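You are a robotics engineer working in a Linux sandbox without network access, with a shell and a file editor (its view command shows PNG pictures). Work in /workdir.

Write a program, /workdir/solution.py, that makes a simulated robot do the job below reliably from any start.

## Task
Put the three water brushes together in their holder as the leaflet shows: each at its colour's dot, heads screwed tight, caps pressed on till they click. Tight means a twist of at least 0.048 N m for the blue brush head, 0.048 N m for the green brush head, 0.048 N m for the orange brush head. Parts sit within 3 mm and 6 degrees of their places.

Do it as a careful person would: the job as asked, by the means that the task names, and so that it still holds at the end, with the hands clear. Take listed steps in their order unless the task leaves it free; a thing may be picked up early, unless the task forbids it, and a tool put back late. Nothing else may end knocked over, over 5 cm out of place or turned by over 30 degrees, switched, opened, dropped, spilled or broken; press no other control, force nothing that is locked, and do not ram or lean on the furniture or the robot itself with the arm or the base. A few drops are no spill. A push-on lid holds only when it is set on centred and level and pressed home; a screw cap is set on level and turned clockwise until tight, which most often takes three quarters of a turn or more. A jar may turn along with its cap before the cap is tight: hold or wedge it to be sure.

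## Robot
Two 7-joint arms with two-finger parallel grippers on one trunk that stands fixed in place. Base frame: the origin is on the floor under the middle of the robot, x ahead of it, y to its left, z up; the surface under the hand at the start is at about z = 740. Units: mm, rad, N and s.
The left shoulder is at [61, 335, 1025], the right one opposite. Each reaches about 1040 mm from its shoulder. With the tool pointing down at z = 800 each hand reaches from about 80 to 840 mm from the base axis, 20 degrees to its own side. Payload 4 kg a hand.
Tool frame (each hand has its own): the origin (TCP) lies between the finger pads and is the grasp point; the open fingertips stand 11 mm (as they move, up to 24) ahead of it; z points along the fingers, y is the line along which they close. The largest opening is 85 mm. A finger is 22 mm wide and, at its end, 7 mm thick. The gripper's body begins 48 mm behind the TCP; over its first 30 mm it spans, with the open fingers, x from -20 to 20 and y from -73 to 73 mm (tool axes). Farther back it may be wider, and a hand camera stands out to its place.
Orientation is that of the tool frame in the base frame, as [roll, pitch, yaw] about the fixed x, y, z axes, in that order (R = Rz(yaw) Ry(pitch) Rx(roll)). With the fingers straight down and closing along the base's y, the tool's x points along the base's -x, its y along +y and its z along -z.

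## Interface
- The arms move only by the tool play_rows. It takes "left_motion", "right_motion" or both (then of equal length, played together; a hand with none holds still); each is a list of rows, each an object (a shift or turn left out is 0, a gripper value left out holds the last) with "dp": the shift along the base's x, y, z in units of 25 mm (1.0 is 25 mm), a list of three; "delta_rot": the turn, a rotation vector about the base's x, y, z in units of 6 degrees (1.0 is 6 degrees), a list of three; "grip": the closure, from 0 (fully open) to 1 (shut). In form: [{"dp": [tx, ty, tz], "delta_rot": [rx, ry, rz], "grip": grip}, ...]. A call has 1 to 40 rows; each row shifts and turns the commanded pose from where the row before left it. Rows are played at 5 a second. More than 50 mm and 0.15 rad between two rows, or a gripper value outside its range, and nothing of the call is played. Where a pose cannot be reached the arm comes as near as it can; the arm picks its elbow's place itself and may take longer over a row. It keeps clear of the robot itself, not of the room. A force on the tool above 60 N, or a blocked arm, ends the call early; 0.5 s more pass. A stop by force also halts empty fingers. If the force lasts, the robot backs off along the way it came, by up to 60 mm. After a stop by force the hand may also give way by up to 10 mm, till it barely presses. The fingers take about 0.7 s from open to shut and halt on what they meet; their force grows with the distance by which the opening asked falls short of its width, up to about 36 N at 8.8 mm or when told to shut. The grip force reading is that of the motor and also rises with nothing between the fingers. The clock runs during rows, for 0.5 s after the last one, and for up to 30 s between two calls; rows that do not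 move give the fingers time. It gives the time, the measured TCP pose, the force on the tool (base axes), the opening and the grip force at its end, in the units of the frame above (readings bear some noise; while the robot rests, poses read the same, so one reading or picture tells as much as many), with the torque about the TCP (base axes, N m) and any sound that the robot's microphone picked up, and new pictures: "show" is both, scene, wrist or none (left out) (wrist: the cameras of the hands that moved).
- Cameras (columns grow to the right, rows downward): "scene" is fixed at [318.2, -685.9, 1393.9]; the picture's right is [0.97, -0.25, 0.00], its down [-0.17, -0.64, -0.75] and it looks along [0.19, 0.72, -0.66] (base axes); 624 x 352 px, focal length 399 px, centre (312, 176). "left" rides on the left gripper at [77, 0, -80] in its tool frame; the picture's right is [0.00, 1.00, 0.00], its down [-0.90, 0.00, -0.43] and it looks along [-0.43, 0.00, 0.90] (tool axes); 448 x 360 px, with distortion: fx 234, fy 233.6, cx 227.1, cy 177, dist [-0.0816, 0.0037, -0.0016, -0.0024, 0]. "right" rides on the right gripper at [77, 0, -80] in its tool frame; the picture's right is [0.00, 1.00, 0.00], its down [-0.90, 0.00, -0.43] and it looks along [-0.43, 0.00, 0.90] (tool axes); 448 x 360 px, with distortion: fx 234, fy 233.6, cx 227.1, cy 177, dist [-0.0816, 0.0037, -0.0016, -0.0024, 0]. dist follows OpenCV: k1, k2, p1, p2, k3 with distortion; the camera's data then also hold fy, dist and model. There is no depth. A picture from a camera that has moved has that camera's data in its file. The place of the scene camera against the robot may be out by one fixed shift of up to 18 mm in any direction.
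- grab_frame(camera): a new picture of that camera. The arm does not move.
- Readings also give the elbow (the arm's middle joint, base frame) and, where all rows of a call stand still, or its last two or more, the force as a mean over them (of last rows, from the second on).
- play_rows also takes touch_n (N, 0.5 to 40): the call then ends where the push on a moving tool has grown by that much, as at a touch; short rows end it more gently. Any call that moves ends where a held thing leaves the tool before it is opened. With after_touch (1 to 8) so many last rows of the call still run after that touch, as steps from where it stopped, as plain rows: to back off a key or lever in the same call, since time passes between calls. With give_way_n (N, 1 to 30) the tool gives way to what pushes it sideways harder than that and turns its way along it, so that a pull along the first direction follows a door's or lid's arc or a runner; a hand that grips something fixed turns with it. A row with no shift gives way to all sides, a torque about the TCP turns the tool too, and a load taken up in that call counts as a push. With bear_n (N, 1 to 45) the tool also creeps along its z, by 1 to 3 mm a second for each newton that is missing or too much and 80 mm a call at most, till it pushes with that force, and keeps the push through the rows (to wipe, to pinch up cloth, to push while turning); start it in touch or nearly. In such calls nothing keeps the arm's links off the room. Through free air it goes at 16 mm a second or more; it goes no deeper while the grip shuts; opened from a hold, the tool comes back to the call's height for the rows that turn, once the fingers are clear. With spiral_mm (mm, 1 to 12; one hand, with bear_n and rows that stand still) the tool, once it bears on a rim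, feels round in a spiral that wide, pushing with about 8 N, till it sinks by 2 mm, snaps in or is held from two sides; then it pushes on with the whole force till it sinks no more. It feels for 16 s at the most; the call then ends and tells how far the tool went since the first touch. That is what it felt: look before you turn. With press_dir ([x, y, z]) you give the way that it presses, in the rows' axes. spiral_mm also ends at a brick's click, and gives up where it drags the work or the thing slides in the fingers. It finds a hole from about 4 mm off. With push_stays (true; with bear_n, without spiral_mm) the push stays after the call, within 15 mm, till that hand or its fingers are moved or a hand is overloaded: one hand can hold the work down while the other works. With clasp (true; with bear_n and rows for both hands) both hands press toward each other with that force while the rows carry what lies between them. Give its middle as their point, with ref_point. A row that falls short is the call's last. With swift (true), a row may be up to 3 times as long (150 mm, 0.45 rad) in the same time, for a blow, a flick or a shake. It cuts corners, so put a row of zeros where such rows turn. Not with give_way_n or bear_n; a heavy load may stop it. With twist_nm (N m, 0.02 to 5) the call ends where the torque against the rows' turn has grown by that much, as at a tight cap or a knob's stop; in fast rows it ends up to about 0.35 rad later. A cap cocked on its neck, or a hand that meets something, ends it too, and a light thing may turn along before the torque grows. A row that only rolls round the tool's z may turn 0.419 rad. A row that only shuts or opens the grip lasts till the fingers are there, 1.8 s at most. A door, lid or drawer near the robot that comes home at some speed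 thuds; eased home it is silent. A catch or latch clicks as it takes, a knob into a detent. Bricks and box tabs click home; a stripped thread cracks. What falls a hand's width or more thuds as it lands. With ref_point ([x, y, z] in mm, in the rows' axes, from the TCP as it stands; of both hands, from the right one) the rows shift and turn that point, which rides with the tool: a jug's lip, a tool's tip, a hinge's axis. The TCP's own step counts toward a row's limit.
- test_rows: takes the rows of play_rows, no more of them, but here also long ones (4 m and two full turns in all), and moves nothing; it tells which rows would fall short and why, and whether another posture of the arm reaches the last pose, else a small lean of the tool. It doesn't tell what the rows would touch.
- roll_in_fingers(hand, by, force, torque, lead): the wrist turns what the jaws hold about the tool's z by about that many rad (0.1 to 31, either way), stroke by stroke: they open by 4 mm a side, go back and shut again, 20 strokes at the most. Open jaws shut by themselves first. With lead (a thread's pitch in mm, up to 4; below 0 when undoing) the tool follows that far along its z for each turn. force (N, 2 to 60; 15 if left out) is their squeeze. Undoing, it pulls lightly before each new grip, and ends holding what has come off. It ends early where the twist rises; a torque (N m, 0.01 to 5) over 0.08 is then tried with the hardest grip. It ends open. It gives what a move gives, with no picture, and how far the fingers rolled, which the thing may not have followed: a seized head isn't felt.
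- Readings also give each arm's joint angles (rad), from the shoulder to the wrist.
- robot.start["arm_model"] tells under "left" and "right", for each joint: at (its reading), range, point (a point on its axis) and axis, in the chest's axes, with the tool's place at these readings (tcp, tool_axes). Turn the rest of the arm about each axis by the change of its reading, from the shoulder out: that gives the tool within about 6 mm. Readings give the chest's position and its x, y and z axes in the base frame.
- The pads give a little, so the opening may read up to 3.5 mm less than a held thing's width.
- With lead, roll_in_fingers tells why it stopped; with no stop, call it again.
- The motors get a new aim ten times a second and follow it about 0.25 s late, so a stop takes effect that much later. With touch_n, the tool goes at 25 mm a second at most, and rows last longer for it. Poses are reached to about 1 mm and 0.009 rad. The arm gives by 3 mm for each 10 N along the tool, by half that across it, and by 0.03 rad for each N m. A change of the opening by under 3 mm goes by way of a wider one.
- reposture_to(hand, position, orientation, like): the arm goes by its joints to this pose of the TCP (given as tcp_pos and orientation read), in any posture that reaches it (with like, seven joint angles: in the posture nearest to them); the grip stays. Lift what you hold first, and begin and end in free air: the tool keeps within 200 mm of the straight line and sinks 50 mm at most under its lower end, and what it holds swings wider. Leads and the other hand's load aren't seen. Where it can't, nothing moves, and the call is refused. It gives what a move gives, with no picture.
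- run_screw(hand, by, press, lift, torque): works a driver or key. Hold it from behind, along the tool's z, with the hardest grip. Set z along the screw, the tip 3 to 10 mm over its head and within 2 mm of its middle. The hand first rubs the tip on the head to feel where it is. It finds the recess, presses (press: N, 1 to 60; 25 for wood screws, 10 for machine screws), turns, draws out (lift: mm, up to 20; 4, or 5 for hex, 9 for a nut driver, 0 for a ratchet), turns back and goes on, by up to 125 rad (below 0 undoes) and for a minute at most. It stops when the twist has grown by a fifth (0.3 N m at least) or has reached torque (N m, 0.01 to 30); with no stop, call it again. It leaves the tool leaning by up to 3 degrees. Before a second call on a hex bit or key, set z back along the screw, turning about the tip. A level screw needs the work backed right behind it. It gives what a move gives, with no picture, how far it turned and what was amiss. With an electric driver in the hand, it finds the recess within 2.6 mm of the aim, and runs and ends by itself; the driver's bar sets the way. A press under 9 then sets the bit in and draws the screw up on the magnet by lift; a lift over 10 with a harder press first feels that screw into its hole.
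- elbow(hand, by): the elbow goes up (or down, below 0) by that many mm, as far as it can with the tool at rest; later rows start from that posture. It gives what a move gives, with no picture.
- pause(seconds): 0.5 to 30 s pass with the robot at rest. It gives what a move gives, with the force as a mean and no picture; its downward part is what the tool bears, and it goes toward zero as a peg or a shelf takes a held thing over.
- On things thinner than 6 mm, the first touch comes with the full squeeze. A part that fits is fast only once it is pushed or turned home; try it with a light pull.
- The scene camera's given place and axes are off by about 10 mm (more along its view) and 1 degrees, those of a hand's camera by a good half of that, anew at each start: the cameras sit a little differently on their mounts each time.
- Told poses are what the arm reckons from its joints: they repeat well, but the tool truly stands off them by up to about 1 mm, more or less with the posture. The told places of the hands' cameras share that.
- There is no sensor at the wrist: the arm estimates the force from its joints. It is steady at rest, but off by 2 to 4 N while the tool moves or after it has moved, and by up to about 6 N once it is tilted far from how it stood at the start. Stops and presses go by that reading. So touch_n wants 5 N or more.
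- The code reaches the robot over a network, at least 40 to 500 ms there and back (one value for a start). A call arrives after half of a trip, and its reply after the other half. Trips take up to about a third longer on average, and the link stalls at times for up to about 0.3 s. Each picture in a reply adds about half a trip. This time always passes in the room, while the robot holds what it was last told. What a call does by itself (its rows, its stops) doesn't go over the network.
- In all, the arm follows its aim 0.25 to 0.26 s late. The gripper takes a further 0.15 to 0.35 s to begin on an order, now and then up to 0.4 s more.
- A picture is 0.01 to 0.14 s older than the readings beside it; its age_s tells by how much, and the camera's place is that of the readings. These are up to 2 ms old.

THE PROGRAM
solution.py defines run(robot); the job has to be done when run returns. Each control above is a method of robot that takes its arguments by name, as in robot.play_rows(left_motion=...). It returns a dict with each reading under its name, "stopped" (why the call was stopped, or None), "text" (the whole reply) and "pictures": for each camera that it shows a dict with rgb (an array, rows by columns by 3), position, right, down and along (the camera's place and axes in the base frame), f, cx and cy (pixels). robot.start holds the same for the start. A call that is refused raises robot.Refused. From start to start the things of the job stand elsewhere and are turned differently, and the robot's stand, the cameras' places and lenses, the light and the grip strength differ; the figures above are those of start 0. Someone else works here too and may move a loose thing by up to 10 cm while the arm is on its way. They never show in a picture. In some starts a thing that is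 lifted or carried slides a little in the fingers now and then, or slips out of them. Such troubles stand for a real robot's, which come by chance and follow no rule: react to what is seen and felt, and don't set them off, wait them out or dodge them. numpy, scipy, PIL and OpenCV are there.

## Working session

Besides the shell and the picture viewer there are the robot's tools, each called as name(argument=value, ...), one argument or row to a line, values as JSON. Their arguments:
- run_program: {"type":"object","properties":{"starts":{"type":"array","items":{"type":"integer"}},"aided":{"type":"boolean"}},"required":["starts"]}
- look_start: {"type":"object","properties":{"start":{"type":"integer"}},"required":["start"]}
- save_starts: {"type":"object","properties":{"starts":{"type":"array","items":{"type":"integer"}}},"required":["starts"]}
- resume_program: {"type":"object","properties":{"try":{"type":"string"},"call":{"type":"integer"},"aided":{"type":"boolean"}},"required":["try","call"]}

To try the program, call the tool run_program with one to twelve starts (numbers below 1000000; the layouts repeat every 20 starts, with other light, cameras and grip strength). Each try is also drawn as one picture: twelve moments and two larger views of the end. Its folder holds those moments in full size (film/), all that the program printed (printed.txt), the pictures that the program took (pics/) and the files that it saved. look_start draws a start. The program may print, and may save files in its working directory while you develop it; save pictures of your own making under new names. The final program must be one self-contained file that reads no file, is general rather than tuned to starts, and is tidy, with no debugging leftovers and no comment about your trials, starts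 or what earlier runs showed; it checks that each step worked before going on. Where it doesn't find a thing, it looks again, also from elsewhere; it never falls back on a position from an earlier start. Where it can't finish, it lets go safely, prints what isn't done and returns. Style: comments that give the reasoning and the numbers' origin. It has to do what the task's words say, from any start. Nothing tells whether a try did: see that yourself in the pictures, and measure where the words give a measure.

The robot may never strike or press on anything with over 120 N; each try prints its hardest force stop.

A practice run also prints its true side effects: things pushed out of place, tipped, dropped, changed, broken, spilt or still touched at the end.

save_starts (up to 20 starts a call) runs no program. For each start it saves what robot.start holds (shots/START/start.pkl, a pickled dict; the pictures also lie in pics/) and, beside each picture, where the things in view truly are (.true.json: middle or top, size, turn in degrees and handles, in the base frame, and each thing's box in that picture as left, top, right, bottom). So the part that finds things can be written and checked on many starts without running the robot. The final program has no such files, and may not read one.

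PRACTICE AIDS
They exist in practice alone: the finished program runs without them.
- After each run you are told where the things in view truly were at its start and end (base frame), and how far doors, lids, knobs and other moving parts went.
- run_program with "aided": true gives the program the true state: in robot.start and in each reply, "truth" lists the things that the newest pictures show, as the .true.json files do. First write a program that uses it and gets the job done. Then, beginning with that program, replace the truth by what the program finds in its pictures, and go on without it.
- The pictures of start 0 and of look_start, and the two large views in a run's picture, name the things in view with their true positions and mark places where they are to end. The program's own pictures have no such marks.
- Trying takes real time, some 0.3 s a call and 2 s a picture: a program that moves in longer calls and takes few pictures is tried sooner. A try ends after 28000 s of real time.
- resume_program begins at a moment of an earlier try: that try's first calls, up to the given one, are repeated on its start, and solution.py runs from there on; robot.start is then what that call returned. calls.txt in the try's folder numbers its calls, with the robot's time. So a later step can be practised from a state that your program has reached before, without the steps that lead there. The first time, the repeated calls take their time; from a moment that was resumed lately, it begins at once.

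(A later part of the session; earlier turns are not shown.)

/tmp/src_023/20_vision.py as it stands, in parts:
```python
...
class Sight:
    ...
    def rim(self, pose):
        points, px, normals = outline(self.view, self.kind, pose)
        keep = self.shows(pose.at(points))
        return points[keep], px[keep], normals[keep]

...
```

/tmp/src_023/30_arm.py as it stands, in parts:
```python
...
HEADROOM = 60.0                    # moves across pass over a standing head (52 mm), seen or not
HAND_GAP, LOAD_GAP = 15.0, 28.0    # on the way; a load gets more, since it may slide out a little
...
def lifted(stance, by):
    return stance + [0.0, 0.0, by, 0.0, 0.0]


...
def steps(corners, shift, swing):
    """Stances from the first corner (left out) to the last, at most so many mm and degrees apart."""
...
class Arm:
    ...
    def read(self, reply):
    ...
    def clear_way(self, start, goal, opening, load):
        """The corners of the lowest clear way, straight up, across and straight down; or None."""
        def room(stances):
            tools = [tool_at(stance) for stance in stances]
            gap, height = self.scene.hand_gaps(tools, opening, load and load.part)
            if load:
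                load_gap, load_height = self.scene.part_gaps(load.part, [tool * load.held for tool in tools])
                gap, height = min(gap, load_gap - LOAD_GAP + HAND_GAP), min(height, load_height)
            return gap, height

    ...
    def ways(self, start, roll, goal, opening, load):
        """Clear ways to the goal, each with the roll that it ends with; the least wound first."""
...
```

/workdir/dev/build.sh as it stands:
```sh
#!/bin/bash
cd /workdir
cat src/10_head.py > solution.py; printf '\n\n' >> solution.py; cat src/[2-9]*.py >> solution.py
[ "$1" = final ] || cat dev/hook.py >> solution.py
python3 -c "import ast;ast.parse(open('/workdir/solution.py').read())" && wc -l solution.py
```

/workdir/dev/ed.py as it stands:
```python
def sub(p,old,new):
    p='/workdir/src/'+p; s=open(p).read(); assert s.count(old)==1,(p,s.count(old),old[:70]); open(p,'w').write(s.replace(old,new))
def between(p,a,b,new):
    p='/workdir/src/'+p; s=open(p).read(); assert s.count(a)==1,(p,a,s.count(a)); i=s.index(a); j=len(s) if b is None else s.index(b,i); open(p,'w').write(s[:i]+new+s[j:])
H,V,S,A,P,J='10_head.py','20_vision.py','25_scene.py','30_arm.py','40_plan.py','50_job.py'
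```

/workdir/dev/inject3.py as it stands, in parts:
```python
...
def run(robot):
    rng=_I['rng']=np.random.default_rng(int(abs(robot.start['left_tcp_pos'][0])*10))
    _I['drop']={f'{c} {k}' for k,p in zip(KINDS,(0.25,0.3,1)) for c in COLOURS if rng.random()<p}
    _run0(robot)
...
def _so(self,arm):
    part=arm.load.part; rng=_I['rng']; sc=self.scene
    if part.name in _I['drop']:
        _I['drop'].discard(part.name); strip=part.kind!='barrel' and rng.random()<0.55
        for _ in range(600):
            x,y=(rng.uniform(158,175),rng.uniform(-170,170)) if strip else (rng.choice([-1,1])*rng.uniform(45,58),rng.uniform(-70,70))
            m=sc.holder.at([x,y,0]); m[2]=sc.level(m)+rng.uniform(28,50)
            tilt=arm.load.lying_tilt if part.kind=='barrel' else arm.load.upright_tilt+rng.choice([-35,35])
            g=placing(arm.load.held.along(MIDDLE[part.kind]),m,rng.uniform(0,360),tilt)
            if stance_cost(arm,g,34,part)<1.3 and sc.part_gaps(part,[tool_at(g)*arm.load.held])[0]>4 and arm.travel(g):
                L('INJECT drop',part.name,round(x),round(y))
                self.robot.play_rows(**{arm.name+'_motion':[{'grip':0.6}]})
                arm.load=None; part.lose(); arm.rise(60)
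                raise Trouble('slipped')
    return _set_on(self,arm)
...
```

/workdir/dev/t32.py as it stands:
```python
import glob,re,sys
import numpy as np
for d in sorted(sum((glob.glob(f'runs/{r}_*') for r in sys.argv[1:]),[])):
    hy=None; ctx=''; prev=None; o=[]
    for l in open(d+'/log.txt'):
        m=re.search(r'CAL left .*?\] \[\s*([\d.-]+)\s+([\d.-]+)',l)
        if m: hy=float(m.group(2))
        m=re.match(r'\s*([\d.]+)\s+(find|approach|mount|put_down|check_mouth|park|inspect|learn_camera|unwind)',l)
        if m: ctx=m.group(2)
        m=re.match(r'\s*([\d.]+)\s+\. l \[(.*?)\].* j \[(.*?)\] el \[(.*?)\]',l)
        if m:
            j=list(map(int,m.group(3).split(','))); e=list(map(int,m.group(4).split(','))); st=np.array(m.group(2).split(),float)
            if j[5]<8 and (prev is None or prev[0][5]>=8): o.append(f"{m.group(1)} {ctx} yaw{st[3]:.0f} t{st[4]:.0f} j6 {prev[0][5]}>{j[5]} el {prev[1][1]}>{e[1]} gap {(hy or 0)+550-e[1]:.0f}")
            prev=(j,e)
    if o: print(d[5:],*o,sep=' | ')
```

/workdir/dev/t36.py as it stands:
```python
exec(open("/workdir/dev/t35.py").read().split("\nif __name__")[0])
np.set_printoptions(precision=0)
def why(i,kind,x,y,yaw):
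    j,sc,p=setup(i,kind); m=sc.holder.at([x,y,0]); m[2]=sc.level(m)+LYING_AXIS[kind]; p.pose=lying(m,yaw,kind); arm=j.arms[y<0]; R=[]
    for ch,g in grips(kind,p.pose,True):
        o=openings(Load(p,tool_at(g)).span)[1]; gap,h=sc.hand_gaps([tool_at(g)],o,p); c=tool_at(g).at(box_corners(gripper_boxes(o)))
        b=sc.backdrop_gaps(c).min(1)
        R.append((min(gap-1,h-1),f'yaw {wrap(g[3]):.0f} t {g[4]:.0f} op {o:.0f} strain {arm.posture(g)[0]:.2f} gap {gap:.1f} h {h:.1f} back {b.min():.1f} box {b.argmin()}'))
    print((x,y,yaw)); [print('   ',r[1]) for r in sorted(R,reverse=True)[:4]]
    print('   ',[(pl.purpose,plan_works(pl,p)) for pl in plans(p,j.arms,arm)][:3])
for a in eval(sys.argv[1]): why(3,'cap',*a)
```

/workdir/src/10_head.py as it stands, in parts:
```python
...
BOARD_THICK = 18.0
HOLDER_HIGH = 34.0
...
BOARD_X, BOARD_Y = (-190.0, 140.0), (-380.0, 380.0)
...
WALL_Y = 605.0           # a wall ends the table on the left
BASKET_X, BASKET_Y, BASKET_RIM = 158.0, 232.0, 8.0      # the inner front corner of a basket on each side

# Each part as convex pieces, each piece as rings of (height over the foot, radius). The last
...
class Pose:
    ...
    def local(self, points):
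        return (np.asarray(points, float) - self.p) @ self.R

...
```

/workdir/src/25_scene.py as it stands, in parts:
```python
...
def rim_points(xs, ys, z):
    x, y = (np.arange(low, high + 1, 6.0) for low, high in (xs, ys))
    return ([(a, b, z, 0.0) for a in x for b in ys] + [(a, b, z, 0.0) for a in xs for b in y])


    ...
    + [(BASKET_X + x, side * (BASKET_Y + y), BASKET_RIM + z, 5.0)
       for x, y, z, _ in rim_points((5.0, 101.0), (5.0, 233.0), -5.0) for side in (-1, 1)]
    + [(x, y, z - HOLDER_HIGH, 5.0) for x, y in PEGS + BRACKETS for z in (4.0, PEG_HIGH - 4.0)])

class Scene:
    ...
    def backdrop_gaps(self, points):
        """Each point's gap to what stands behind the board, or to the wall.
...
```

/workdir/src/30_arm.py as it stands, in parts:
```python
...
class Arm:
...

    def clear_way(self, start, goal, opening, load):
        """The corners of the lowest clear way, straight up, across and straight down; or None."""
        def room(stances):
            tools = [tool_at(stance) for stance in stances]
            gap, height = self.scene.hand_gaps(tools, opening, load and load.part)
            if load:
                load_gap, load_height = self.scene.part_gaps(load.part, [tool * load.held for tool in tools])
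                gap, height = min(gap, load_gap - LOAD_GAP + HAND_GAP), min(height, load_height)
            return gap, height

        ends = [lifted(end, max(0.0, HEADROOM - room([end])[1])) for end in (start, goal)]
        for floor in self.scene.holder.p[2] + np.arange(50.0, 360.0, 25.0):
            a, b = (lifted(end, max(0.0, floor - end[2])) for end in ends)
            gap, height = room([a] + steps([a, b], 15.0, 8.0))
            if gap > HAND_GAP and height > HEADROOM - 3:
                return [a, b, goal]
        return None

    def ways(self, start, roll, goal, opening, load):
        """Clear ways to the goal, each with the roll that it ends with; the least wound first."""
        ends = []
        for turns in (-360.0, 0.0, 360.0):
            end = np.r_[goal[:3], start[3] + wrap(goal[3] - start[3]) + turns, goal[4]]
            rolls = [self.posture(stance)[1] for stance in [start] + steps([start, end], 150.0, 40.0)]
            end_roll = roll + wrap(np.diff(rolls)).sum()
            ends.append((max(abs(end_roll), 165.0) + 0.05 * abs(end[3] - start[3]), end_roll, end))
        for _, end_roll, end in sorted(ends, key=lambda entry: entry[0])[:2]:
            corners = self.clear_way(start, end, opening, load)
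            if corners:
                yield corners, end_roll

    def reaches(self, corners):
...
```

```bash
cd /workdir; python3 - <<'E'
exec(open('dev/ed.py').read())
between(S,'''    def backdrop_gaps(self, points):''','''    def behind_wood''','''    def backdrop_gaps(self, points):
        """Each point's gap to what stands behind the board, or to the wall.

        The leaflet, 420 mm wide, leans back by 25 degrees from about 50 mm behind the board, up to
        215 mm above the holder's top. The baskets beside it hold shirts that may bulge over the rims.
        """
        x, y, z = np.moveaxis(self.holder.local(points), -1, 0)
        shirts = BASKET_RIM + np.clip(0.4 * (x - BASKET_X), 0.0, 30.0)
        leaflet = 0.91 * (BOARD_X[1] + 50.0 - x) + 0.42 * (z + HOLDER_HIGH + BOARD_THICK)
        return np.min([np.max([BASKET_X - x, BASKET_Y - np.abs(y), z - shirts], axis=0),
                       np.max([leaflet, np.abs(y) - 215.0, z - 220.0], axis=0), WALL_Y - y], axis=0)

''')
E
time OMP_NUM_THREADS=1 python3 dev/t35.py 30 margin strip; python3 dev/t6.py | tee /tmp/t6b.txt | grep -cE "NONE|!"; diff <(cut -d' ' -f1-13 /tmp/t6.txt | sed 's/ [0-9.]*$//') <(cut -d' ' -f1-13 /tmp/t6b.txt| sed 's/ [0-9.]*$//') | head -20
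```

```text
13 side (np.float64(3.1), array([ 608., -323.,  786.,  246.,   32.]))
3 none None
0 skew (np.float64(3.7), array([691., 138., 769., 173.,  32.]))
1 ends (np.float64(3.6), array([643.,  90., 768., 171.,  32.]))
margin head {'none': 3, 'side': 23, 'skew': 4} [(124, -173, 15), (133, 266, 112), (132, 289, 96)]
margin cap {'side': 24, 'ends': 3, 'shove': 1, 'skew': 2} []
strip head {'side': 2, 'skew': 8, 'none': 20} [(151, -121, 108), (155, 50, 74), (176, 170, 82), (174, 183, 99), (161, 224, 115), (181, -85, 74), (155, -69, 83)]
strip cap {'side': 4, 'none': 14, 'skew': 10, 'ends': 2} [(169, 207, 52), (151, -121, 108), (159, -205, 138), (174, 183, 99), (161, 224, 115), (158, 206, 68), (158, -194, 161)]
0
5c5
< 4 [435.  70.] lm0.9/40 lm1.2/50 lm2.3/40 rm1.0/0 rm0.8/0 lm1.2/0 rm0.7/0 rm0.6/0 rm0.6/0
---
> 4 [435.  70.] lm0.9/40 lm1.2/50 lm1.6/40 rm1.0/0 rm0.8/0 lm1.2/0 rm0.7/0 rm0.6/0 rm0.6/0
11,12c11,12
< 10 [435. 120.] lm1.1/40 lm1.4/50 lm2.3/40 rm0.7/0 rm0.7/0 rm1.0/0 rm0.6/0 rm0.6/0 rm0.9/0
< 11 [435. 120.] lm1.1/40 lm1.4/50 lm2.3/40 rm0.7/0 rm0.7/0 rm0.9/0 rm0.6/0 rm0.6/0 rm0.9/0
---
> 10 [435. 120.] lm1.1/40 lm1.4/50 lm1.6/40 rm0.7/0 rm0.7/0 rm1.0/0 rm0.6/0 rm0.6/0 rm0.9/0
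> 11 [435. 120.] lm1.1/40 lm1.4/50 lm1.6/40 rm0.7/0 rm0.7/0 rm0.9/0 rm0.6/0 rm0.6/0 rm0.9/0
16c16
< 15 [585. -80.] lm1.4/30 lm1.2/30 lm1.3/30 rm0.7/0 rm0.7/0 rm0.9/0 rm0.7/0 rm1.2/0 rm0.8/0
---
> 15 [585. -80.] lm1.4/30 lm1.2/30 lm1.3/30 rm0.7/0 rm0.7/0 rm0.9/0 rm0.7/0 rm1.0/0 rm0.8/0
real	1m13.509s
user	2m19.096s
sys	0m0.233s
```

```bash
cd /workdir; python3 dev/t36.py "[(170,-192,101),(174,183,99),(170,0,90),(180,-60,90),(160,-60,90),(150,-60,90),(158,-194,161)]"; grep -E "cap" runs/020_start103/log.txt | grep -E "CONF" | tail -2 | cut -c1-200
```

```text
(170, -192, 101)
    yaw 121 t 32 op 29 strain 0.20 gap -1.9 h -3.3 back -1.9 box 0
    yaw -59 t -25 op 29 strain 0.00 gap -3.7 h -2.1 back -3.7 box 12
    yaw 141 t 32 op 43 strain 0.13 gap -5.0 h -1.7 back -5.0 box 0
    yaw 121 t 45 op 29 strain 0.28 gap 0.0 h -6.0 back 0.7 box 0
    []
(174, 183, 99)
    yaw -171 t 45 op 48 strain 0.40 gap -1.6 h 2.0 back -1.6 box 4
    yaw -171 t 32 op 48 strain 0.06 gap -3.2 h 2.0 back -3.2 box 4
    yaw 9 t -25 op 48 strain 0.00 gap -3.8 h 2.0 back -3.8 box 5
    yaw -171 t 20 op 48 strain 0.00 gap -4.2 h 2.0 back -4.2 box 4
    []
(170, 0, 90)
    yaw 0 t 0 op 48 strain 0.58 gap 8.1 h 2.0 back 8.1 box 17
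    yaw 0 t -25 op 48 strain 0.00 gap 7.4 h 2.0 back 7.4 box 8
    yaw 0 t -12 op 48 strain 0.20 gap 7.8 h 2.0 back 7.8 box 8
    yaw -180 t 20 op 48 strain 0.00 gap 7.4 h 2.0 back 7.4 box 8
    [('lay', True), ('lay', True), ('lay', True)]
(180, -60, 90)
    yaw 0 t 0 op 48 strain 0.59 gap -1.0 h 2.0 back -1.0 box 17
    yaw 0 t -12 op 48 strain 0.22 gap -1.3 h 2.0 back -1.3 box 8
    yaw -180 t 32 op 48 strain 0.00 gap -1.4 h 2.0 back -1.4 box 8
    yaw -180 t 20 op 48 strain 0.00 gap -1.7 h 2.0 back -1.7 box 8
    [('shove', True), ('shove', True), ('shove', True)]
(160, -60, 90)
    yaw 0 t 0 op 48 strain 0.45 gap 9.0 h 2.0 back 17.2 box 17
    yaw 0 t -12 op 48 strain 0.20 gap 8.6 h 2.0 back 16.9 box 8
    yaw -180 t 20 op 48 strain 0.00 gap 8.0 h 2.0 back 16.5 box 8
    yaw -180 t 32 op 48 strain 0.00 gap 3.4 h 2.0 back 16.8 box 8
    [('lay', True), ('lay', True), ('lay', True)]
(150, -60, 90)
    yaw -180 t 20 op 48 strain 0.00 gap 1.1 h 1.0 back 25.6 box 8
    yaw 0 t -12 op 48 strain 0.20 gap 0.4 h 2.0 back 26.0 box 8
    yaw -180 t 32 op 48 strain 0.00 gap -5.1 h -1.3 back 25.9 box 8
    yaw 0 t -25 op 48 strain 0.00 gap -7.5 h -3.7 back 25.6 box 8
    [('lay', True), ('lay', True), ('lay', True)]
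(158, -194, 161)
    yaw -179 t 32 op 29 strain 0.10 gap -1.7 h 2.1 back -1.7 box 5
    yaw 161 t 20 op 22 strain 0.00 gap 2.2 h -1.8 back 2.2 box 5
    yaw 1 t -25 op 29 strain 0.05 gap -1.9 h 2.1 back -1.9 box 4
    yaw -179 t 20 op 29 strain 0.00 gap -2.1 h 2.0 back -2.0 box 5
    []
 858.8    CONF blue cap ([552.6, -206.3, 777.7], 0, 0.0) None m 0.90 r 0.25
 864.0    CONF blue cap ([553.2, -206.0, 777.7], 0, 0.0) None m 0.94 r 0.28
```

```bash
cd /workdir; python3 - <<'E'
exec(open('dev/ed.py').read())
sub(H,'''BASKET_X, BASKET_Y, BASKET_RIM = 158.0, 232.0, 8.0      # the inner front corner of a basket on each side
''','''# A basket stands behind the board on each side. These are the lines that its near walls' middles
# follow, the radius of its corners and the height of its rim.
BASKET_X, BASKET_Y, BASKET_ROUND, BASKET_RIM = 161.0, 235.0, 20.0, 8.0
''')
sub(S,'''       for x, y, z, _ in rim_points((5.0, 101.0), (5.0, 233.0), -5.0) for side in (-1, 1)]
''','''       for x, y, z, _ in rim_points((5.0, 101.0), (5.0, 233.0), -5.0) if x + y > BASKET_ROUND for side in (-1, 1)]
''')
sub(S,'''        shirts = BASKET_RIM + np.clip(0.4 * (x - BASKET_X), 0.0, 30.0)
''','''        shirts = BASKET_RIM + np.clip(0.4 * (x - BASKET_X), 0.0, 30.0)
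        baskets = np.hypot(*(BASKET_ROUND + np.array([BASKET_X - x, BASKET_Y - np.abs(y)])).clip(0)) - BASKET_ROUND
''')
sub(S,'''        return np.min([np.max([BASKET_X - x, BASKET_Y - np.abs(y), z - shirts], axis=0),
                       np.max([leaflet, np.abs(y) - 215.0, z - 220.0], axis=0), WALL_Y - y], axis=0)
''','''        return np.min([np.maximum(baskets, z - shirts), np.max([leaflet, np.abs(y) - 215.0, z - 220.0], axis=0),
                       WALL_Y - y], axis=0)
''')
E
time OMP_NUM_THREADS=1 python3 dev/t35.py 40 strip
```

```text
13 side (np.float64(2.7), array([ 608., -323.,  786.,  246.,   32.]))
3 none None
0 skew (np.float64(3.7), array([691., 138., 769., 173.,  32.]))
1 ends (np.float64(3.3), array([643.,  90., 768., 171.,  32.]))
strip head {'side': 4, 'skew': 11, 'none': 25} [(151, -121, 108), (155, 50, 74), (176, 170, 82), (174, 183, 99), (161, 224, 115), (181, -85, 74), (155, -69, 83)]
strip cap {'side': 5, 'skew': 18, 'none': 11, 'ends': 6} [(151, -121, 108), (159, -205, 138), (161, 224, 115), (158, 206, 68), (170, 205, 119), (181, 49, 76), (152, 71, 127)]
real	0m43.547s
user	1m20.902s
sys	0m0.148s
```

```bash
cd /workdir; grep -l "no way to the seat" runs/020*/log.txt runs/015*/log.txt; f=$(grep -l "no way to the seat" runs/020*/log.txt | head -1); n=$(grep -n "no way to the seat" $f | head -1 | cut -d: -f1); sed -n "$((n-42)),$((n+14))p" $f | sed 's/  */ /g' | grep -vE "LOOK|CONF|feel" | cut -c1-215 | awk 'NR<14 || NR>24'
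```

```text
runs/020_start102/log.txt
runs/020_start104/log.txt
runs/015_start45/log.txt
runs/015_start53/log.txt
runs/015_start55/log.txt
runs/015_start57/log.txt
 124.4 . l [528.1 140.5 785.3 -0.3 30. ] w 16.1 F [-0.7, -0.2, -0.7] j [12, 65, -13, 55, 2, 89, 159] el [434, 258, 1204]
 124.4 mount left 
 126.3 . l [527.7 140.5 941.5 -0.3 30. ] w 16.1 F [-0.1, -0.2, -1.7] j [12, 55, -14, 46, 0, 107, 158] el [398, 262, 1266]
 128.6 . l [525. 87.5 940.7 -0.3 8.9] w 16.1 F [-0.8, -0.8, -0.2] j [18, 41, -13, 69, 4, 79, 150] el [321, 249, 1345]
 130.2 . l [521.5 16.6 940.9 0. -18.6] w 16.1 F [-1.2, -1.6, 1.0] j [37, 30, -5, 91, 19, 47, 127] el [228, 209, 1391]
 132.7 . l [515.7 -73.2 941.5 -0.4 -53.1] w 16.1 F [-1.9, -0.3, 0.7] j [93, 43, 48, 104, 46, 20, 78] el [51, 37, 1327]
 135.4 . l [515.3 -90.2 882.5 -0.3 -59.9] w 16.1 F [-2.0, 0.5, 1.7] j [94, 54, 44, 106, 77, 21, 37] el [45, -14, 1267]
 135.4 FOOT 1.25
 135.4 SEAT orange barrel [536.8 -89.3 765.4] nominal [536.4 -89.6 765.4] true None
 137.9 . l [515.2 -89.1 857.7 -0.3 -60.2] w 16.1 F [-2.0, -0.4, 0.7] j [94, 58, 46, 106, 80, 19, 31] el [39, -31, 1241]
 137.9 FELT orange barrel foot over seat 31.0 None
 141.2 . l [515.3 -89.2 828.5 0.1 -60.2] w 16.1 F [-2.4, 0.8, 3.5] j [95, 63, 46, 105, 81, 18, 25] el [37, -46, 1212] stopped in row 13 (left hand): the force on the tool changed by as much as was asked; the command
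 142.7 . l [515.4 -89.4 828.4 0.2 -60.4] w 16.1 F [-3.1, 0.6, 3.6] j [94, 63, 45, 105, 81, 19, 26] el [38, -46, 1212] stopped in row 3 (left hand): the force on the tool changed by as much as was asked; the commande
 158.0 . l [532.4 280.9 849.6 0.1 40. ] w 29.5 F [-0.7, 0.4, -0.5] j [-6, 68, -31, 46, 18, 110, 163] el [447, 375, 1183]
 161.6 . l [532.9 281. 788.6 0.7 40.1] w 29.5 F [0.3, -0.9, 0.9] j [-6, 73, -30, 47, 19, 104, 163] el [459, 377, 1150]
 163.5 . l [531.9 281. 784.7 0.2 39.9] w 29.5 F [0.0, 0.0, -0.1] j [-5, 73, -28, 48, 19, 103, 164] el [459, 371, 1152]
 164.7 . l [531.9 281.1 784.6 0.2 40.2] w 29.5 F [-0.2, -0.8, 0.3] j [-5, 73, -28, 47, 18, 104, 164] el [459, 372, 1150]
 166.1 . l [531.7 281.2 785.8 0.2 39.8] w 16.1 F [-0.9, 0.1, -0.3] j [-5, 73, -28, 48, 18, 103, 164] el [458, 374, 1153]
 166.1 mount left 
 166.1 NOREACH [[531.7 281.2 941.4 0.2 39.8],[514.6 -29.5 941.4 -0.1 -50.2],[514.6 -29.5 886.9 -0.1 -50.2],[514.6 -29.5 830.9 -0.1 -50.2]]
 166.1 NOREACH [[531.7 281.2 941.4 0.2 39.8],[514.6 -29.5 941.4 359.9 -50.2],[514.6 -29.5 886.9 359.9 -50.2],[514.6 -29.5 830.9 359.9 -50.2]]
 166.1 PRINT Trying again: no way to the seat of the green barrel was found.
 166.1 put_down left [stand,lay] 
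 168.3 . l [531.6 281.7 847.7 0.1 39.9] w 16.1 F [0.4, 0.7, -1.0] j [-5, 68, -29, 47, 17, 109, 163] el [446, 373, 1186]
 169.6 . l [521.8 278.7 848.3 -6.3 40. ] w 16.1 F [-0.5, 0.0, -0.4] j [-4, 67, -30, 50, 20, 108, 167] el [444, 363, 1194]
 170.7 . l [501. 272.1 848.7 -19.5 39.9] w 16.1 F [-0.9, -0.1, 0.6] j [-1, 64, -31, 58, 25, 105, 172] el [436, 344, 1213]
 171.9 . l [479.6 265.2 849.3 -33. 39.9] w 16.1 F [1.1, 0.6, 0.0] j [0, 62, -36, 67, 33, 102, 175] el [428, 334, 1228]
 173.3 . l [448.6 255.3 849.7 -53.2 39.9] w 16.1 F [0.5, 0.3, 0.4] j [0, 61, -49, 80, 45, 101, 175] el [425, 335, 1234]
 174.5 . l [437.8 252.6 849.9 -59.8 40. ] w 16.1 F [0.1, 0.6, -0.6] j [1, 61, -52, 85, 49, 101, 175] el [424, 333, 1236]
 180.2 . l [437.6 252. 785.7 -59.9 40. ] w 16.1 F [0.0, 0.4, 0.6] j [2, 67, -49, 86, 52, 95, 173] el [444, 324, 1197] stopped in row 25 (left hand): the force on the tool changed by as much as was asked; the command
 181.5 . l [437.6 252. 785.7 -59.7 40. ] w 16.1 F [0.1, 0.1, 0.0] j [2, 67, -49, 86, 52, 95, 173] el [444, 324, 1197] stopped in row 3 (left hand): the force on the tool changed by as much as was asked; the commande
 181.5 FELT green barrel foot over seat -1.4 None
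 182.8 . l [437.6 252. 785.7 -59.7 40. ] w 29.5 F [0.3, 0.0, -0.4] j [2, 67, -49, 86, 52, 95, 173] el [444, 324, 1197]
 184.2 . l [437.6 252.1 834.1 -59.8 39.9] w 29.5 F [-0.1, 0.3, 0.3] j [1, 62, -51, 85, 49, 99, 175] el [428, 330, 1229]
 185.4 . l [437.6 252.2 850.5 -59.7 40. ] w 29.5 F [-0.2, -0.1, -1.9] j [1, 60, -51, 85, 48, 100, 176] el [423, 331, 1238]
```

```bash
cd /workdir; python3 - <<'E'
exec(open('dev/ed.py').read())
sub(A,'''    def clear_way(self, start, goal, opening, load):
        """The corners of the lowest clear way, straight up, across and straight down; or None."""
''','''    def clear_ways(self, start, goal, opening, load):
        """The corners of the lowest clear way that goes straight up, across and straight down.

        Next comes one that climbs as it crosses, for an arm too stretched to rise first.
        """
''')
between(A,'''        for floor in self.scene.holder.p[2] + np.arange''','''    def ways(''','''        for floors in ((1, 1), (0, 1)):
            for floor in np.outer(self.scene.holder.p[2] + np.arange(50.0, 360.0, 25.0), floors):
                a, b = (lifted(end, max(0.0, z - end[2])) for end, z in zip(ends, floor))
                gap, height = room([a] + steps([a, b], 15.0, 8.0))
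                if gap > HAND_GAP and height > HEADROOM - 3:
                    yield [a, b, goal]
                    break

''')
sub(A,'''            corners = self.clear_way(start, end, opening, load)
            if corners:
                yield corners, end_roll
''','''            for corners in self.clear_ways(start, end, opening, load):
                yield corners, end_roll
''')
E
grep -n "clear_way" src/* dev/hook.py dev/inject*.py; dev/build.sh;  python3 dev/t6.py | tee /tmp/t6b.txt | grep -cE "NONE|!"
```

```text
src/30_arm.py:223:    def clear_ways(self, start, goal, opening, load):
src/30_arm.py:254:            for corners in self.clear_ways(start, end, opening, load):
2001 solution.py
0
```

run_program(
  starts=[102,104,113,115,116,117],
)

```text
start 102: the program ran to its end; ended at 837 s after 394 calls; force stops 0; side effects: none; picture: runs/024_start102/film.png
truly, at the start (base frame, mm): blue brush barrel middle [514.0, 210.0, 764.0], turned -90.0 degrees; green brush barrel middle [514.0, 280.0, 764.0], turned -90.0 degrees; orange brush barrel middle [514.0, 140.0, 764.0], turned -90.0 degrees; blue brush head middle [514.0, -287.0, 784.0], turned 135.0 degrees; blue brush cap middle [646.0, -262.0, 779.0], turned -65.0 degrees; green brush head middle [465.0, -147.0, 784.0], turned 124.0 degrees; green brush cap middle [571.0, -401.0, 779.0], turned 60.0 degrees; orange brush head middle [428.0, -267.0, 784.0], turned 157.0 degrees; orange brush cap middle [603.0, -224.0, 779.0], turned -152.0 degrees; brush holder middle [535.0, -30.0, 775.0], turned -90.0 degrees; drawing board middle [510.0, -30.0, 757.0], turned -90.0 degrees
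truly, at the end (base frame, mm): blue brush barrel middle [536.0, 30.0, 815.0], turned -90.0 degrees; green brush barrel middle [535.0, -30.0, 815.0], turned -90.0 degrees; orange brush barrel middle [535.0, -90.0, 815.0], turned -91.0 degrees; blue brush head middle [536.0, 30.0, 882.0], turned 137.0 degrees; blue brush cap middle [536.0, 30.0, 895.0], turned -59.0 degrees; green brush head middle [535.0, -30.0, 882.0], turned 139.0 degrees; green brush cap middle [535.0, -30.0, 895.0], turned 64.0 degrees; orange brush head middle [535.0, -90.0, 882.0], turned -164.0 degrees; orange brush cap middle [535.0, -90.0, 895.0], turned -152.0 degrees; brush holder middle [535.0, -30.0, 775.0], turned -90.0 degrees; drawing board middle [510.0, -30.0, 757.0], turned -90.0 degrees; water brush leaflet middle [802.0, -31.0, 873.0], turned -92.0 degrees
837 All three brushes are put together.

start 104: the program ran to its end; ended at 792 s after 405 calls; force stops 0; side effects: none; picture: runs/024_start104/film.png
truly, at the start (base frame, mm): blue brush barrel middle [414.0, 310.0, 764.0], turned -90.0 degrees; green brush barrel middle [414.0, 380.0, 764.0], turned -90.0 degrees; orange brush barrel middle [414.0, 240.0, 764.0], turned -90.0 degrees; blue brush head middle [278.0, -263.0, 784.0], turned -61.0 degrees; blue brush cap middle [428.0, -160.0, 779.0], turned -109.0 degrees; green brush head middle [370.0, -123.0, 784.0], turned -134.0 degrees; green brush cap middle [475.0, -299.0, 779.0], turned -177.0 degrees; orange brush head middle [318.0, -243.0, 784.0], turned -138.0 degrees; orange brush cap middle [487.0, -72.0, 779.0], turned -56.0 degrees; brush holder middle [435.0, 70.0, 775.0], turned -90.0 degrees; blue painting shirt middle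 [701.0, -291.0, 778.0], its own corners (two of the hem, then the upper outer ends) [[678.0, -321.0, 745.0], [688.0, -262.0, 745.0], [668.0, -196.0, 745.0], [744.0, -341.0, 745.0]], the middle of its top edge [705.0, -256.0, 804.0], 18% lying open; washing basket middle [695.0, -280.0, 770.0], turned -90.0 degrees; drawing board middle [410.0, 70.0, 757.0], turned -90.0 degrees; water brush leaflet middle [707.0, 64.0, 873.0], turned -90.0 degrees; yellow painting shirt middle [689.0, 431.0, 778.0], its own corners (two of the hem, then the upper outer ends) [[712.0, 461.0, 745.0], [702.0, 403.0, 745.0], [721.0, 337.0, 745.0], [646.0, 482.0, 745.0]], the middle of its top edge [685.0, 396.0, 804.0], 17% lying open; washing basket middle [695.0, 420.0, 770.0], turned -90.0 degrees
truly, at the end (base frame, mm): blue brush barrel middle [436.0, 131.0, 815.0], turned 89.0 degrees; green brush barrel middle [436.0, 71.0, 815.0], turned -91.0 degrees; orange brush barrel middle [435.0, 10.0, 815.0], turned -90.0 degrees; blue brush head middle [436.0, 131.0, 882.0], turned -62.0 degrees; blue brush cap middle [436.0, 131.0, 895.0], turned -107.0 degrees; green brush head middle [436.0, 71.0, 882.0], turned -143.0 degrees; green brush cap middle [436.0, 71.0, 895.0], turned -177.0 degrees; orange brush head middle [435.0, 10.0, 882.0], turned -150.0 degrees; orange brush cap middle [435.0, 10.0, 895.0], turned -61.0 degrees; brush holder middle [435.0, 71.0, 775.0], turned -90.0 degrees; drawing board middle [410.0, 70.0, 757.0], turned -90.0 degrees; water brush leaflet middle [707.0, 64.0, 873.0], turned -90.0 degrees; yellow painting shirt middle [689.0, 431.0, 778.0], its own corners (two of the hem, then the upper outer ends) [[712.0, 461.0, 745.0], [702.0, 403.0, 745.0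], [721.0, 337.0, 745.0], [646.0, 482.0, 745.0]], the middle of its top edge [685.0, 396.0, 804.0], 17% lying open; washing basket middle [695.0, 420.0, 770.0], turned -90.0 degrees
194 Trying again: no way to the seat of the blue barrel was found.
792 All three brushes are put together.

start 113: the program ran to its end; ended at 938 s after 432 calls; force stops 0; side effects: none; picture: runs/024_start113/film.png
truly, at the start (base frame, mm): blue brush barrel middle [464.0, 210.0, 764.0], turned -90.0 degrees; green brush barrel middle [464.0, 280.0, 764.0], turned -90.0 degrees; orange brush barrel middle [464.0, 140.0, 764.0], turned -90.0 degrees; blue brush head middle [369.0, -360.0, 784.0], turned 116.0 degrees; blue brush cap middle [567.0, -261.0, 779.0], turned -155.0 degrees; green brush head middle [339.0, -222.0, 784.0], turned -50.0 degrees; green brush cap middle [529.0, -437.0, 747.0], turned 180.0 degrees; orange brush head middle [461.0, -310.0, 784.0], turned -50.0 degrees; orange brush cap middle [489.0, -163.0, 779.0], turned -54.0 degrees; brush holder middle [485.0, -30.0, 775.0], turned -90.0 degrees; drawing board middle [460.0, -30.0, 757.0], turned -90.0 degrees; blue painting shirt middle [751.0, -391.0, 778.0], its own corners (two of the hem, then the upper outer ends) [[728.0, -421.0, 745.0], [738.0, -362.0, 745.0], [719.0, -296.0, 745.0], [794.0, -441.0, 745.0]], the middle of its top edge [755.0, -356.0, 804.0], 18% lying open; washing basket middle [745.0, -380.0, 770.0], turned -90.0 degrees; water brush leaflet middle [804.0, -32.0, 873.0], turned -92.0 degrees
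truly, at the end (base frame, mm): blue brush barrel middle [486.0, 31.0, 815.0], turned -90.0 degrees; green brush barrel middle [486.0, -30.0, 815.0], turned -91.0 degrees; orange brush barrel middle [485.0, -89.0, 815.0], turned -90.0 degrees; blue brush head middle [486.0, 31.0, 882.0], turned 123.0 degrees; blue brush cap middle [486.0, 31.0, 895.0], turned -156.0 degrees; green brush head middle [486.0, -30.0, 882.0], turned 59.0 degrees; green brush cap middle [486.0, -30.0, 895.0], turned -151.0 degrees; orange brush head middle [485.0, -89.0, 882.0], turned 47.0 degrees; orange brush cap middle [485.0, -89.0, 895.0], turned -46.0 degrees; brush holder middle [485.0, -30.0, 775.0], turned -90.0 degrees; drawing board middle [460.0, -30.0, 757.0], turned -90.0 degrees; water brush leaflet middle [804.0, -32.0, 873.0], turned -92.0 degrees
302 Trying again: the orange head has slid in the fingers.
938 All three brushes are put together.

start 115: the program ran to its end; ended at 897 s after 428 calls; force stops 0; side effects: none; picture: runs/024_start115/film.png
truly, at the start (base frame, mm): blue brush barrel middle [564.0, 160.0, 764.0], turned -90.0 degrees; green brush barrel middle [564.0, 230.0, 764.0], turned -90.0 degrees; orange brush barrel middle [564.0, 90.0, 764.0], turned -90.0 degrees; blue brush head middle [536.0, -449.0, 784.0], turned -113.0 degrees; blue brush cap middle [688.0, -362.0, 779.0], turned -62.0 degrees; green brush head middle [525.0, -221.0, 784.0], turned 39.0 degrees; green brush cap middle [697.0, -404.0, 779.0], turned 56.0 degrees; orange brush head middle [483.0, -353.0, 784.0], turned 160.0 degrees; orange brush cap middle [673.0, -207.0, 779.0], turned 177.0 degrees; brush holder middle [585.0, -80.0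, 775.0], turned -90.0 degrees; drawing board middle [560.0, -80.0, 757.0], turned -90.0 degrees
truly, at the end (base frame, mm): blue brush barrel middle [585.0, -19.0, 815.0], turned -90.0 degrees; green brush barrel middle [585.0, -79.0, 815.0], turned -91.0 degrees; orange brush barrel middle [585.0, -139.0, 815.0], turned -90.0 degrees; blue brush head middle [585.0, -19.0, 882.0], turned -117.0 degrees; blue brush cap middle [585.0, -19.0, 895.0], turned -61.0 degrees; green brush head middle [585.0, -79.0, 882.0], turned 105.0 degrees; green brush cap middle [585.0, -79.0, 895.0], turned 53.0 degrees; orange brush head middle [585.0, -139.0, 882.0], turned 162.0 degrees; orange brush cap middle [585.0, -139.0, 895.0], turned 169.0 degrees; brush holder middle [585.0, -79.0, 775.0], turned -90.0 degrees; drawing board middle [560.0, -80.0, 757.0], turned -90.0 degrees; water brush leaflet middle [879.0, -75.0, 873.0], turned -90.0 degrees
897 All three brushes are put together.

start 116: the program ran to its end; ended at 823 s after 368 calls; force stops 0; side effects: none; picture: runs/024_start116/film.png
truly, at the start (base frame, mm): blue brush barrel middle [514.0, 310.0, 764.0], turned -90.0 degrees; green brush barrel middle [514.0, 380.0, 764.0], turned -90.0 degrees; orange brush barrel middle [514.0, 240.0, 764.0], turned -90.0 degrees; blue brush head middle [455.0, -281.0, 784.0], turned -23.0 degrees; blue brush cap middle [545.0, -113.0, 779.0], turned -31.0 degrees; green brush head middle [478.0, -74.0, 784.0], turned -175.0 degrees; green brush cap middle [595.0, -210.0, 779.0], turned 77.0 degrees; orange brush head middle [485.0, -121.0, 784.0], turned 69.0 degrees; orange brush cap middle [606.0, -72.0, 779.0], turned -64.0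 degrees; brush holder middle [535.0, 70.0, 775.0], turned -90.0 degrees; drawing board middle [510.0, 70.0, 757.0], turned -90.0 degrees; water brush leaflet middle [802.0, 65.0, 873.0], turned -89.0 degrees; yellow painting shirt middle [789.0, 431.0, 778.0], its own corners (two of the hem, then the upper outer ends) [[812.0, 461.0, 745.0], [802.0, 403.0, 745.0], [821.0, 337.0, 745.0], [746.0, 482.0, 745.0]], the middle of its top edge [785.0, 396.0, 804.0], 17% lying open
truly, at the end (base frame, mm): blue brush barrel middle [536.0, 131.0, 815.0], turned -90.0 degrees; green brush barrel middle [535.0, 71.0, 815.0], turned -91.0 degrees; orange brush barrel middle [535.0, 11.0, 815.0], turned -90.0 degrees; blue brush head middle [536.0, 131.0, 882.0], turned 62.0 degrees; blue brush cap middle [536.0, 131.0, 895.0], turned -31.0 degrees; green brush head middle [535.0, 71.0, 882.0], turned -170.0 degrees; green brush cap middle [535.0, 71.0, 895.0], turned 82.0 degrees; orange brush head middle [535.0, 11.0, 882.0], turned 68.0 degrees; orange brush cap middle [535.0, 11.0, 895.0], turned -62.0 degrees; brush holder middle [535.0, 71.0, 775.0], turned -90.0 degrees; drawing board middle [510.0, 70.0, 757.0], turned -90.0 degrees; water brush leaflet middle [802.0, 65.0, 873.0], turned -89.0 degrees
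823 All three brushes are put together.

start 117: the program ran to its end; ended at 1002 s after 456 calls; force stops 0; side effects: none; picture: runs/024_start117/film.png
truly, at the start (base frame, mm): blue brush barrel middle [514.0, 360.0, 764.0], turned -90.0 degrees; green brush barrel middle [514.0, 430.0, 764.0], turned -90.0 degrees; orange brush barrel middle [514.0, 290.0, 764.0], turned -90.0 degrees; blue brush head middle [467.0, -221.0, 784.0], turned -132.0 degrees; blue brush cap middle [603.0, -98.0, 779.0], turned 54.0 degrees; green brush head middle [368.0, -79.0, 784.0], turned -87.0 degrees; green brush cap middle [540.0, -191.0, 779.0], turned 46.0 degrees; orange brush head middle [498.0, -153.0, 784.0], turned 38.0 degrees; orange brush cap middle [521.0, 9.0, 779.0], turned -17.0 degrees; brush holder middle [535.0, 120.0, 775.0], turned -90.0 degrees; drawing board middle [510.0, 120.0, 757.0], turned -90.0 degrees
truly, at the end (base frame, mm): blue brush barrel middle [536.0, 180.0, 815.0], turned -91.0 degrees; green brush barrel middle [536.0, 121.0, 815.0], turned -91.0 degrees; orange brush barrel middle [536.0, 60.0, 815.0], turned -91.0 degrees; blue brush head middle [536.0, 180.0, 882.0], turned -135.0 degrees; blue brush cap middle [536.0, 180.0, 895.0], turned 51.0 degrees; green brush head middle [536.0, 121.0, 882.0], turned -83.0 degrees; green brush cap middle [536.0, 121.0, 895.0], turned 36.0 degrees; orange brush head middle [536.0, 60.0, 882.0], turned 41.0 degrees; orange brush cap middle [536.0, 60.0, 895.0], turned -9.0 degrees; brush holder middle [535.0, 121.0, 775.0], turned -90.0 degrees; drawing board middle [510.0, 120.0, 757.0], turned -90.0 degrees; water brush leaflet middle [819.0, 117.0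, 873.0], turned -92.0 degrees
1002 All three brushes are put together.
```

```bash
cd /workdir; awk '$1>=172 && $1<=215' runs/024_start104/log.txt | sed 's/  */ /g; s/ w [0-9.]* F \[[^]]*\]//' | grep -vE "LOOK|CONF|feel" | cut -c1-190 | awk 'NR<4 || (NR>12 && NR<40)'; grep -c leant runs/024*/log.txt; python3 dev/t32.py 024
```

```text
 176.3 . l [423.5 178.7 916.4 -0.3 -3.9] j [-14, 27, -52, 110, 30, 53, 127] el [241, 383, 1401]
 177.5 . l [427.8 243.7 916.2 -0.4 18.4] j [-21, 41, -52, 93, 23, 78, 144] el [313, 433, 1345]
 178.7 . l [431.9 308.4 916.6 -0.3 39.9] j [-20, 55, -47, 74, 21, 103, 153] el [378, 454, 1271]
 192.6 . l [431.4 309.3 784.5 0.1 39.9] j [-19, 66, -42, 78, 27, 89, 152] el [420, 462, 1199]
 193.9 . l [431.6 309.6 784.6 0.2 40.2] j [-19, 66, -43, 78, 27, 89, 153] el [420, 464, 1198]
 193.9 mount left 
 193.9 NOREACH [[431.6 309.6 941.1 0.2 40.2],[456.5 129.4 941.1 179.9 -49.8],[456.5 129.4 887.2 179.9 -49.8],[456.5 129.4 831.2 179.9 -49.8]]
 193.9 NOREACH [[431.6 309.6 846.6 0.2 40.2],[456.5 129.4 941.1 179.9 -49.8],[456.5 129.4 887.2 179.9 -49.8],[456.5 129.4 831.2 179.9 -49.8]]
 193.9 NOREACH [[431.6 309.6 941.1 0.2 40.2],[ 456.5 129.4 941.1 -180.1 -49.8],[ 456.5 129.4 887.2 -180.1 -49.8],[ 456.5 129.4 831.2 -180.1 -49.8]]
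 193.9 NOREACH [[431.6 309.6 846.6 0.2 40.2],[ 456.5 129.4 941.1 -180.1 -49.8],[ 456.5 129.4 887.2 -180.1 -49.8],[ 456.5 129.4 831.2 -180.1 -49.8]]
 193.9 PRINT Trying again: no way to the seat of the blue barrel was found.
 193.9 put_down left [stand,lay] 
 196.1 . l [431.4 309.9 846.9 0.2 39.8] j [-20, 60, -45, 77, 25, 95, 152] el [399, 461, 1237]
 197.3 . l [402.8 289.6 847.2 0.3 40. ] j [-20, 58, -45, 84, 23, 91, 149] el [392, 457, 1249]
 198.4 . l [346.2 249.5 849.5 0.1 39.9] j [-18, 55, -48, 96, 20, 83, 142] el [381, 444, 1272]
 199.2 . l [346.5 249.8 849.3 0.1 40. ] j [-18, 55, -48, 95, 20, 83, 142] el [381, 444, 1272]
 204.8 . l [346.5 249.9 784.6 0.1 40.1] j [-17, 61, -44, 96, 24, 76, 142] el [410, 443, 1230] stopped in row 25 (left hand): the force on the tool changed by as much as was asked; the comman
 205.9 . l [346.6 249.9 784.6 0.3 40. ] j [-17, 61, -45, 96, 24, 76, 142] el [410, 443, 1230] stopped in row 2 (left hand): the force on the tool changed by as much as was asked; the command
 205.9 FELT blue barrel foot over seat -1.8 None
 207.2 . l [346.5 249.9 784.5 0.1 40. ] j [-17, 61, -45, 96, 24, 76, 142] el [410, 443, 1229]
 208.3 . l [346.7 250.1 816.7 0.2 39.9] j [-18, 58, -46, 96, 22, 79, 142] el [396, 445, 1251]
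 209.4 . l [346.9 249.9 849. 0.2 39.9] j [-19, 55, -48, 95, 20, 83, 142] el [382, 445, 1271]
 210.2 . l [346.9 249.9 848.5 0.1 40. ] j [-18, 55, -48, 95, 20, 83, 142] el [382, 445, 1270]
 210.2 advance blue barrel 
 210.2 approach Plan(1.10 left [351. 249.6 783. 0. 50. ] 30.0 mount [454.8 129.4 835.4 179.9 -40. ]) blue barrel 
 211.8 . l [350.6 249.5 848.6 -0. 50.2] j [-16, 62, -46, 87, 18, 93, 144] el [413, 439, 1226]
 212.6 . l [350.5 249.5 848.6 -0. 50.3] j [-16, 62, -46, 87, 18, 93, 144] el [413, 439, 1226]
 214.0 . l [351.1 249.7 848.1 -0. 50.3] j [-16, 62, -46, 86, 18, 93, 144] el [414, 439, 1225]
runs/024_start102/log.txt:0
runs/024_start104/log.txt:0
runs/024_start113/log.txt:0
runs/024_start115/log.txt:0
runs/024_start116/log.txt:0
runs/024_start117/log.txt:0
024_start102 | 179.8 mount yaw-0 t-50 j6 11>6 el 34>9 gap 512
024_start104 | 7.2 park yaw-16 t-30 j6 39>6 el 334>192 gap 358
024_start115 | 206.7 mount yaw-0 t-60 j6 15>7 el -4>-44 gap 514
024_start116 | 227.5 mount yaw0 t-50 j6 32>-17 el 298>40 gap 580
```

```bash
cd /workdir; cp -r src /tmp/src_024; sed -e 's/(0.25,0.3,1)/(0.0,0.15,1)/' -e "s/strip=part.kind!='barrel' and rng.random()<0.55/zone=rng.choice(3,p=[.55,.3,.15]) if part.kind=='cap' else 1/" -e 's/^            x,y=.*/            x,y=[(rng.uniform(156,168),rng.uniform(-180,170)),(rng.uniform(110,128),rng.uniform(-360,-220)),(rng.choice([-1,1])*rng.uniform(45,58),rng.uniform(-70,70))][zone]/' dev/inject3.py > dev/inject4.py; dev/build.sh; cat dev/inject4.py >> solution.py; python3 -c "import ast;ast.parse(open('/workdir/solution.py').read())"; grep -n "zone" dev/inject4.py | cut -c1-120
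```

```text
2001 solution.py
13:        _I['drop'].discard(part.name); zone=rng.choice(3,p=[.55,.3,.15]) if part.kind=='cap' else 1
15:            x,y=[(rng.uniform(156,168),rng.uniform(-180,170)),(rng.uniform(110,128),rng.uniform(-360,-220)),(rng.choi
```

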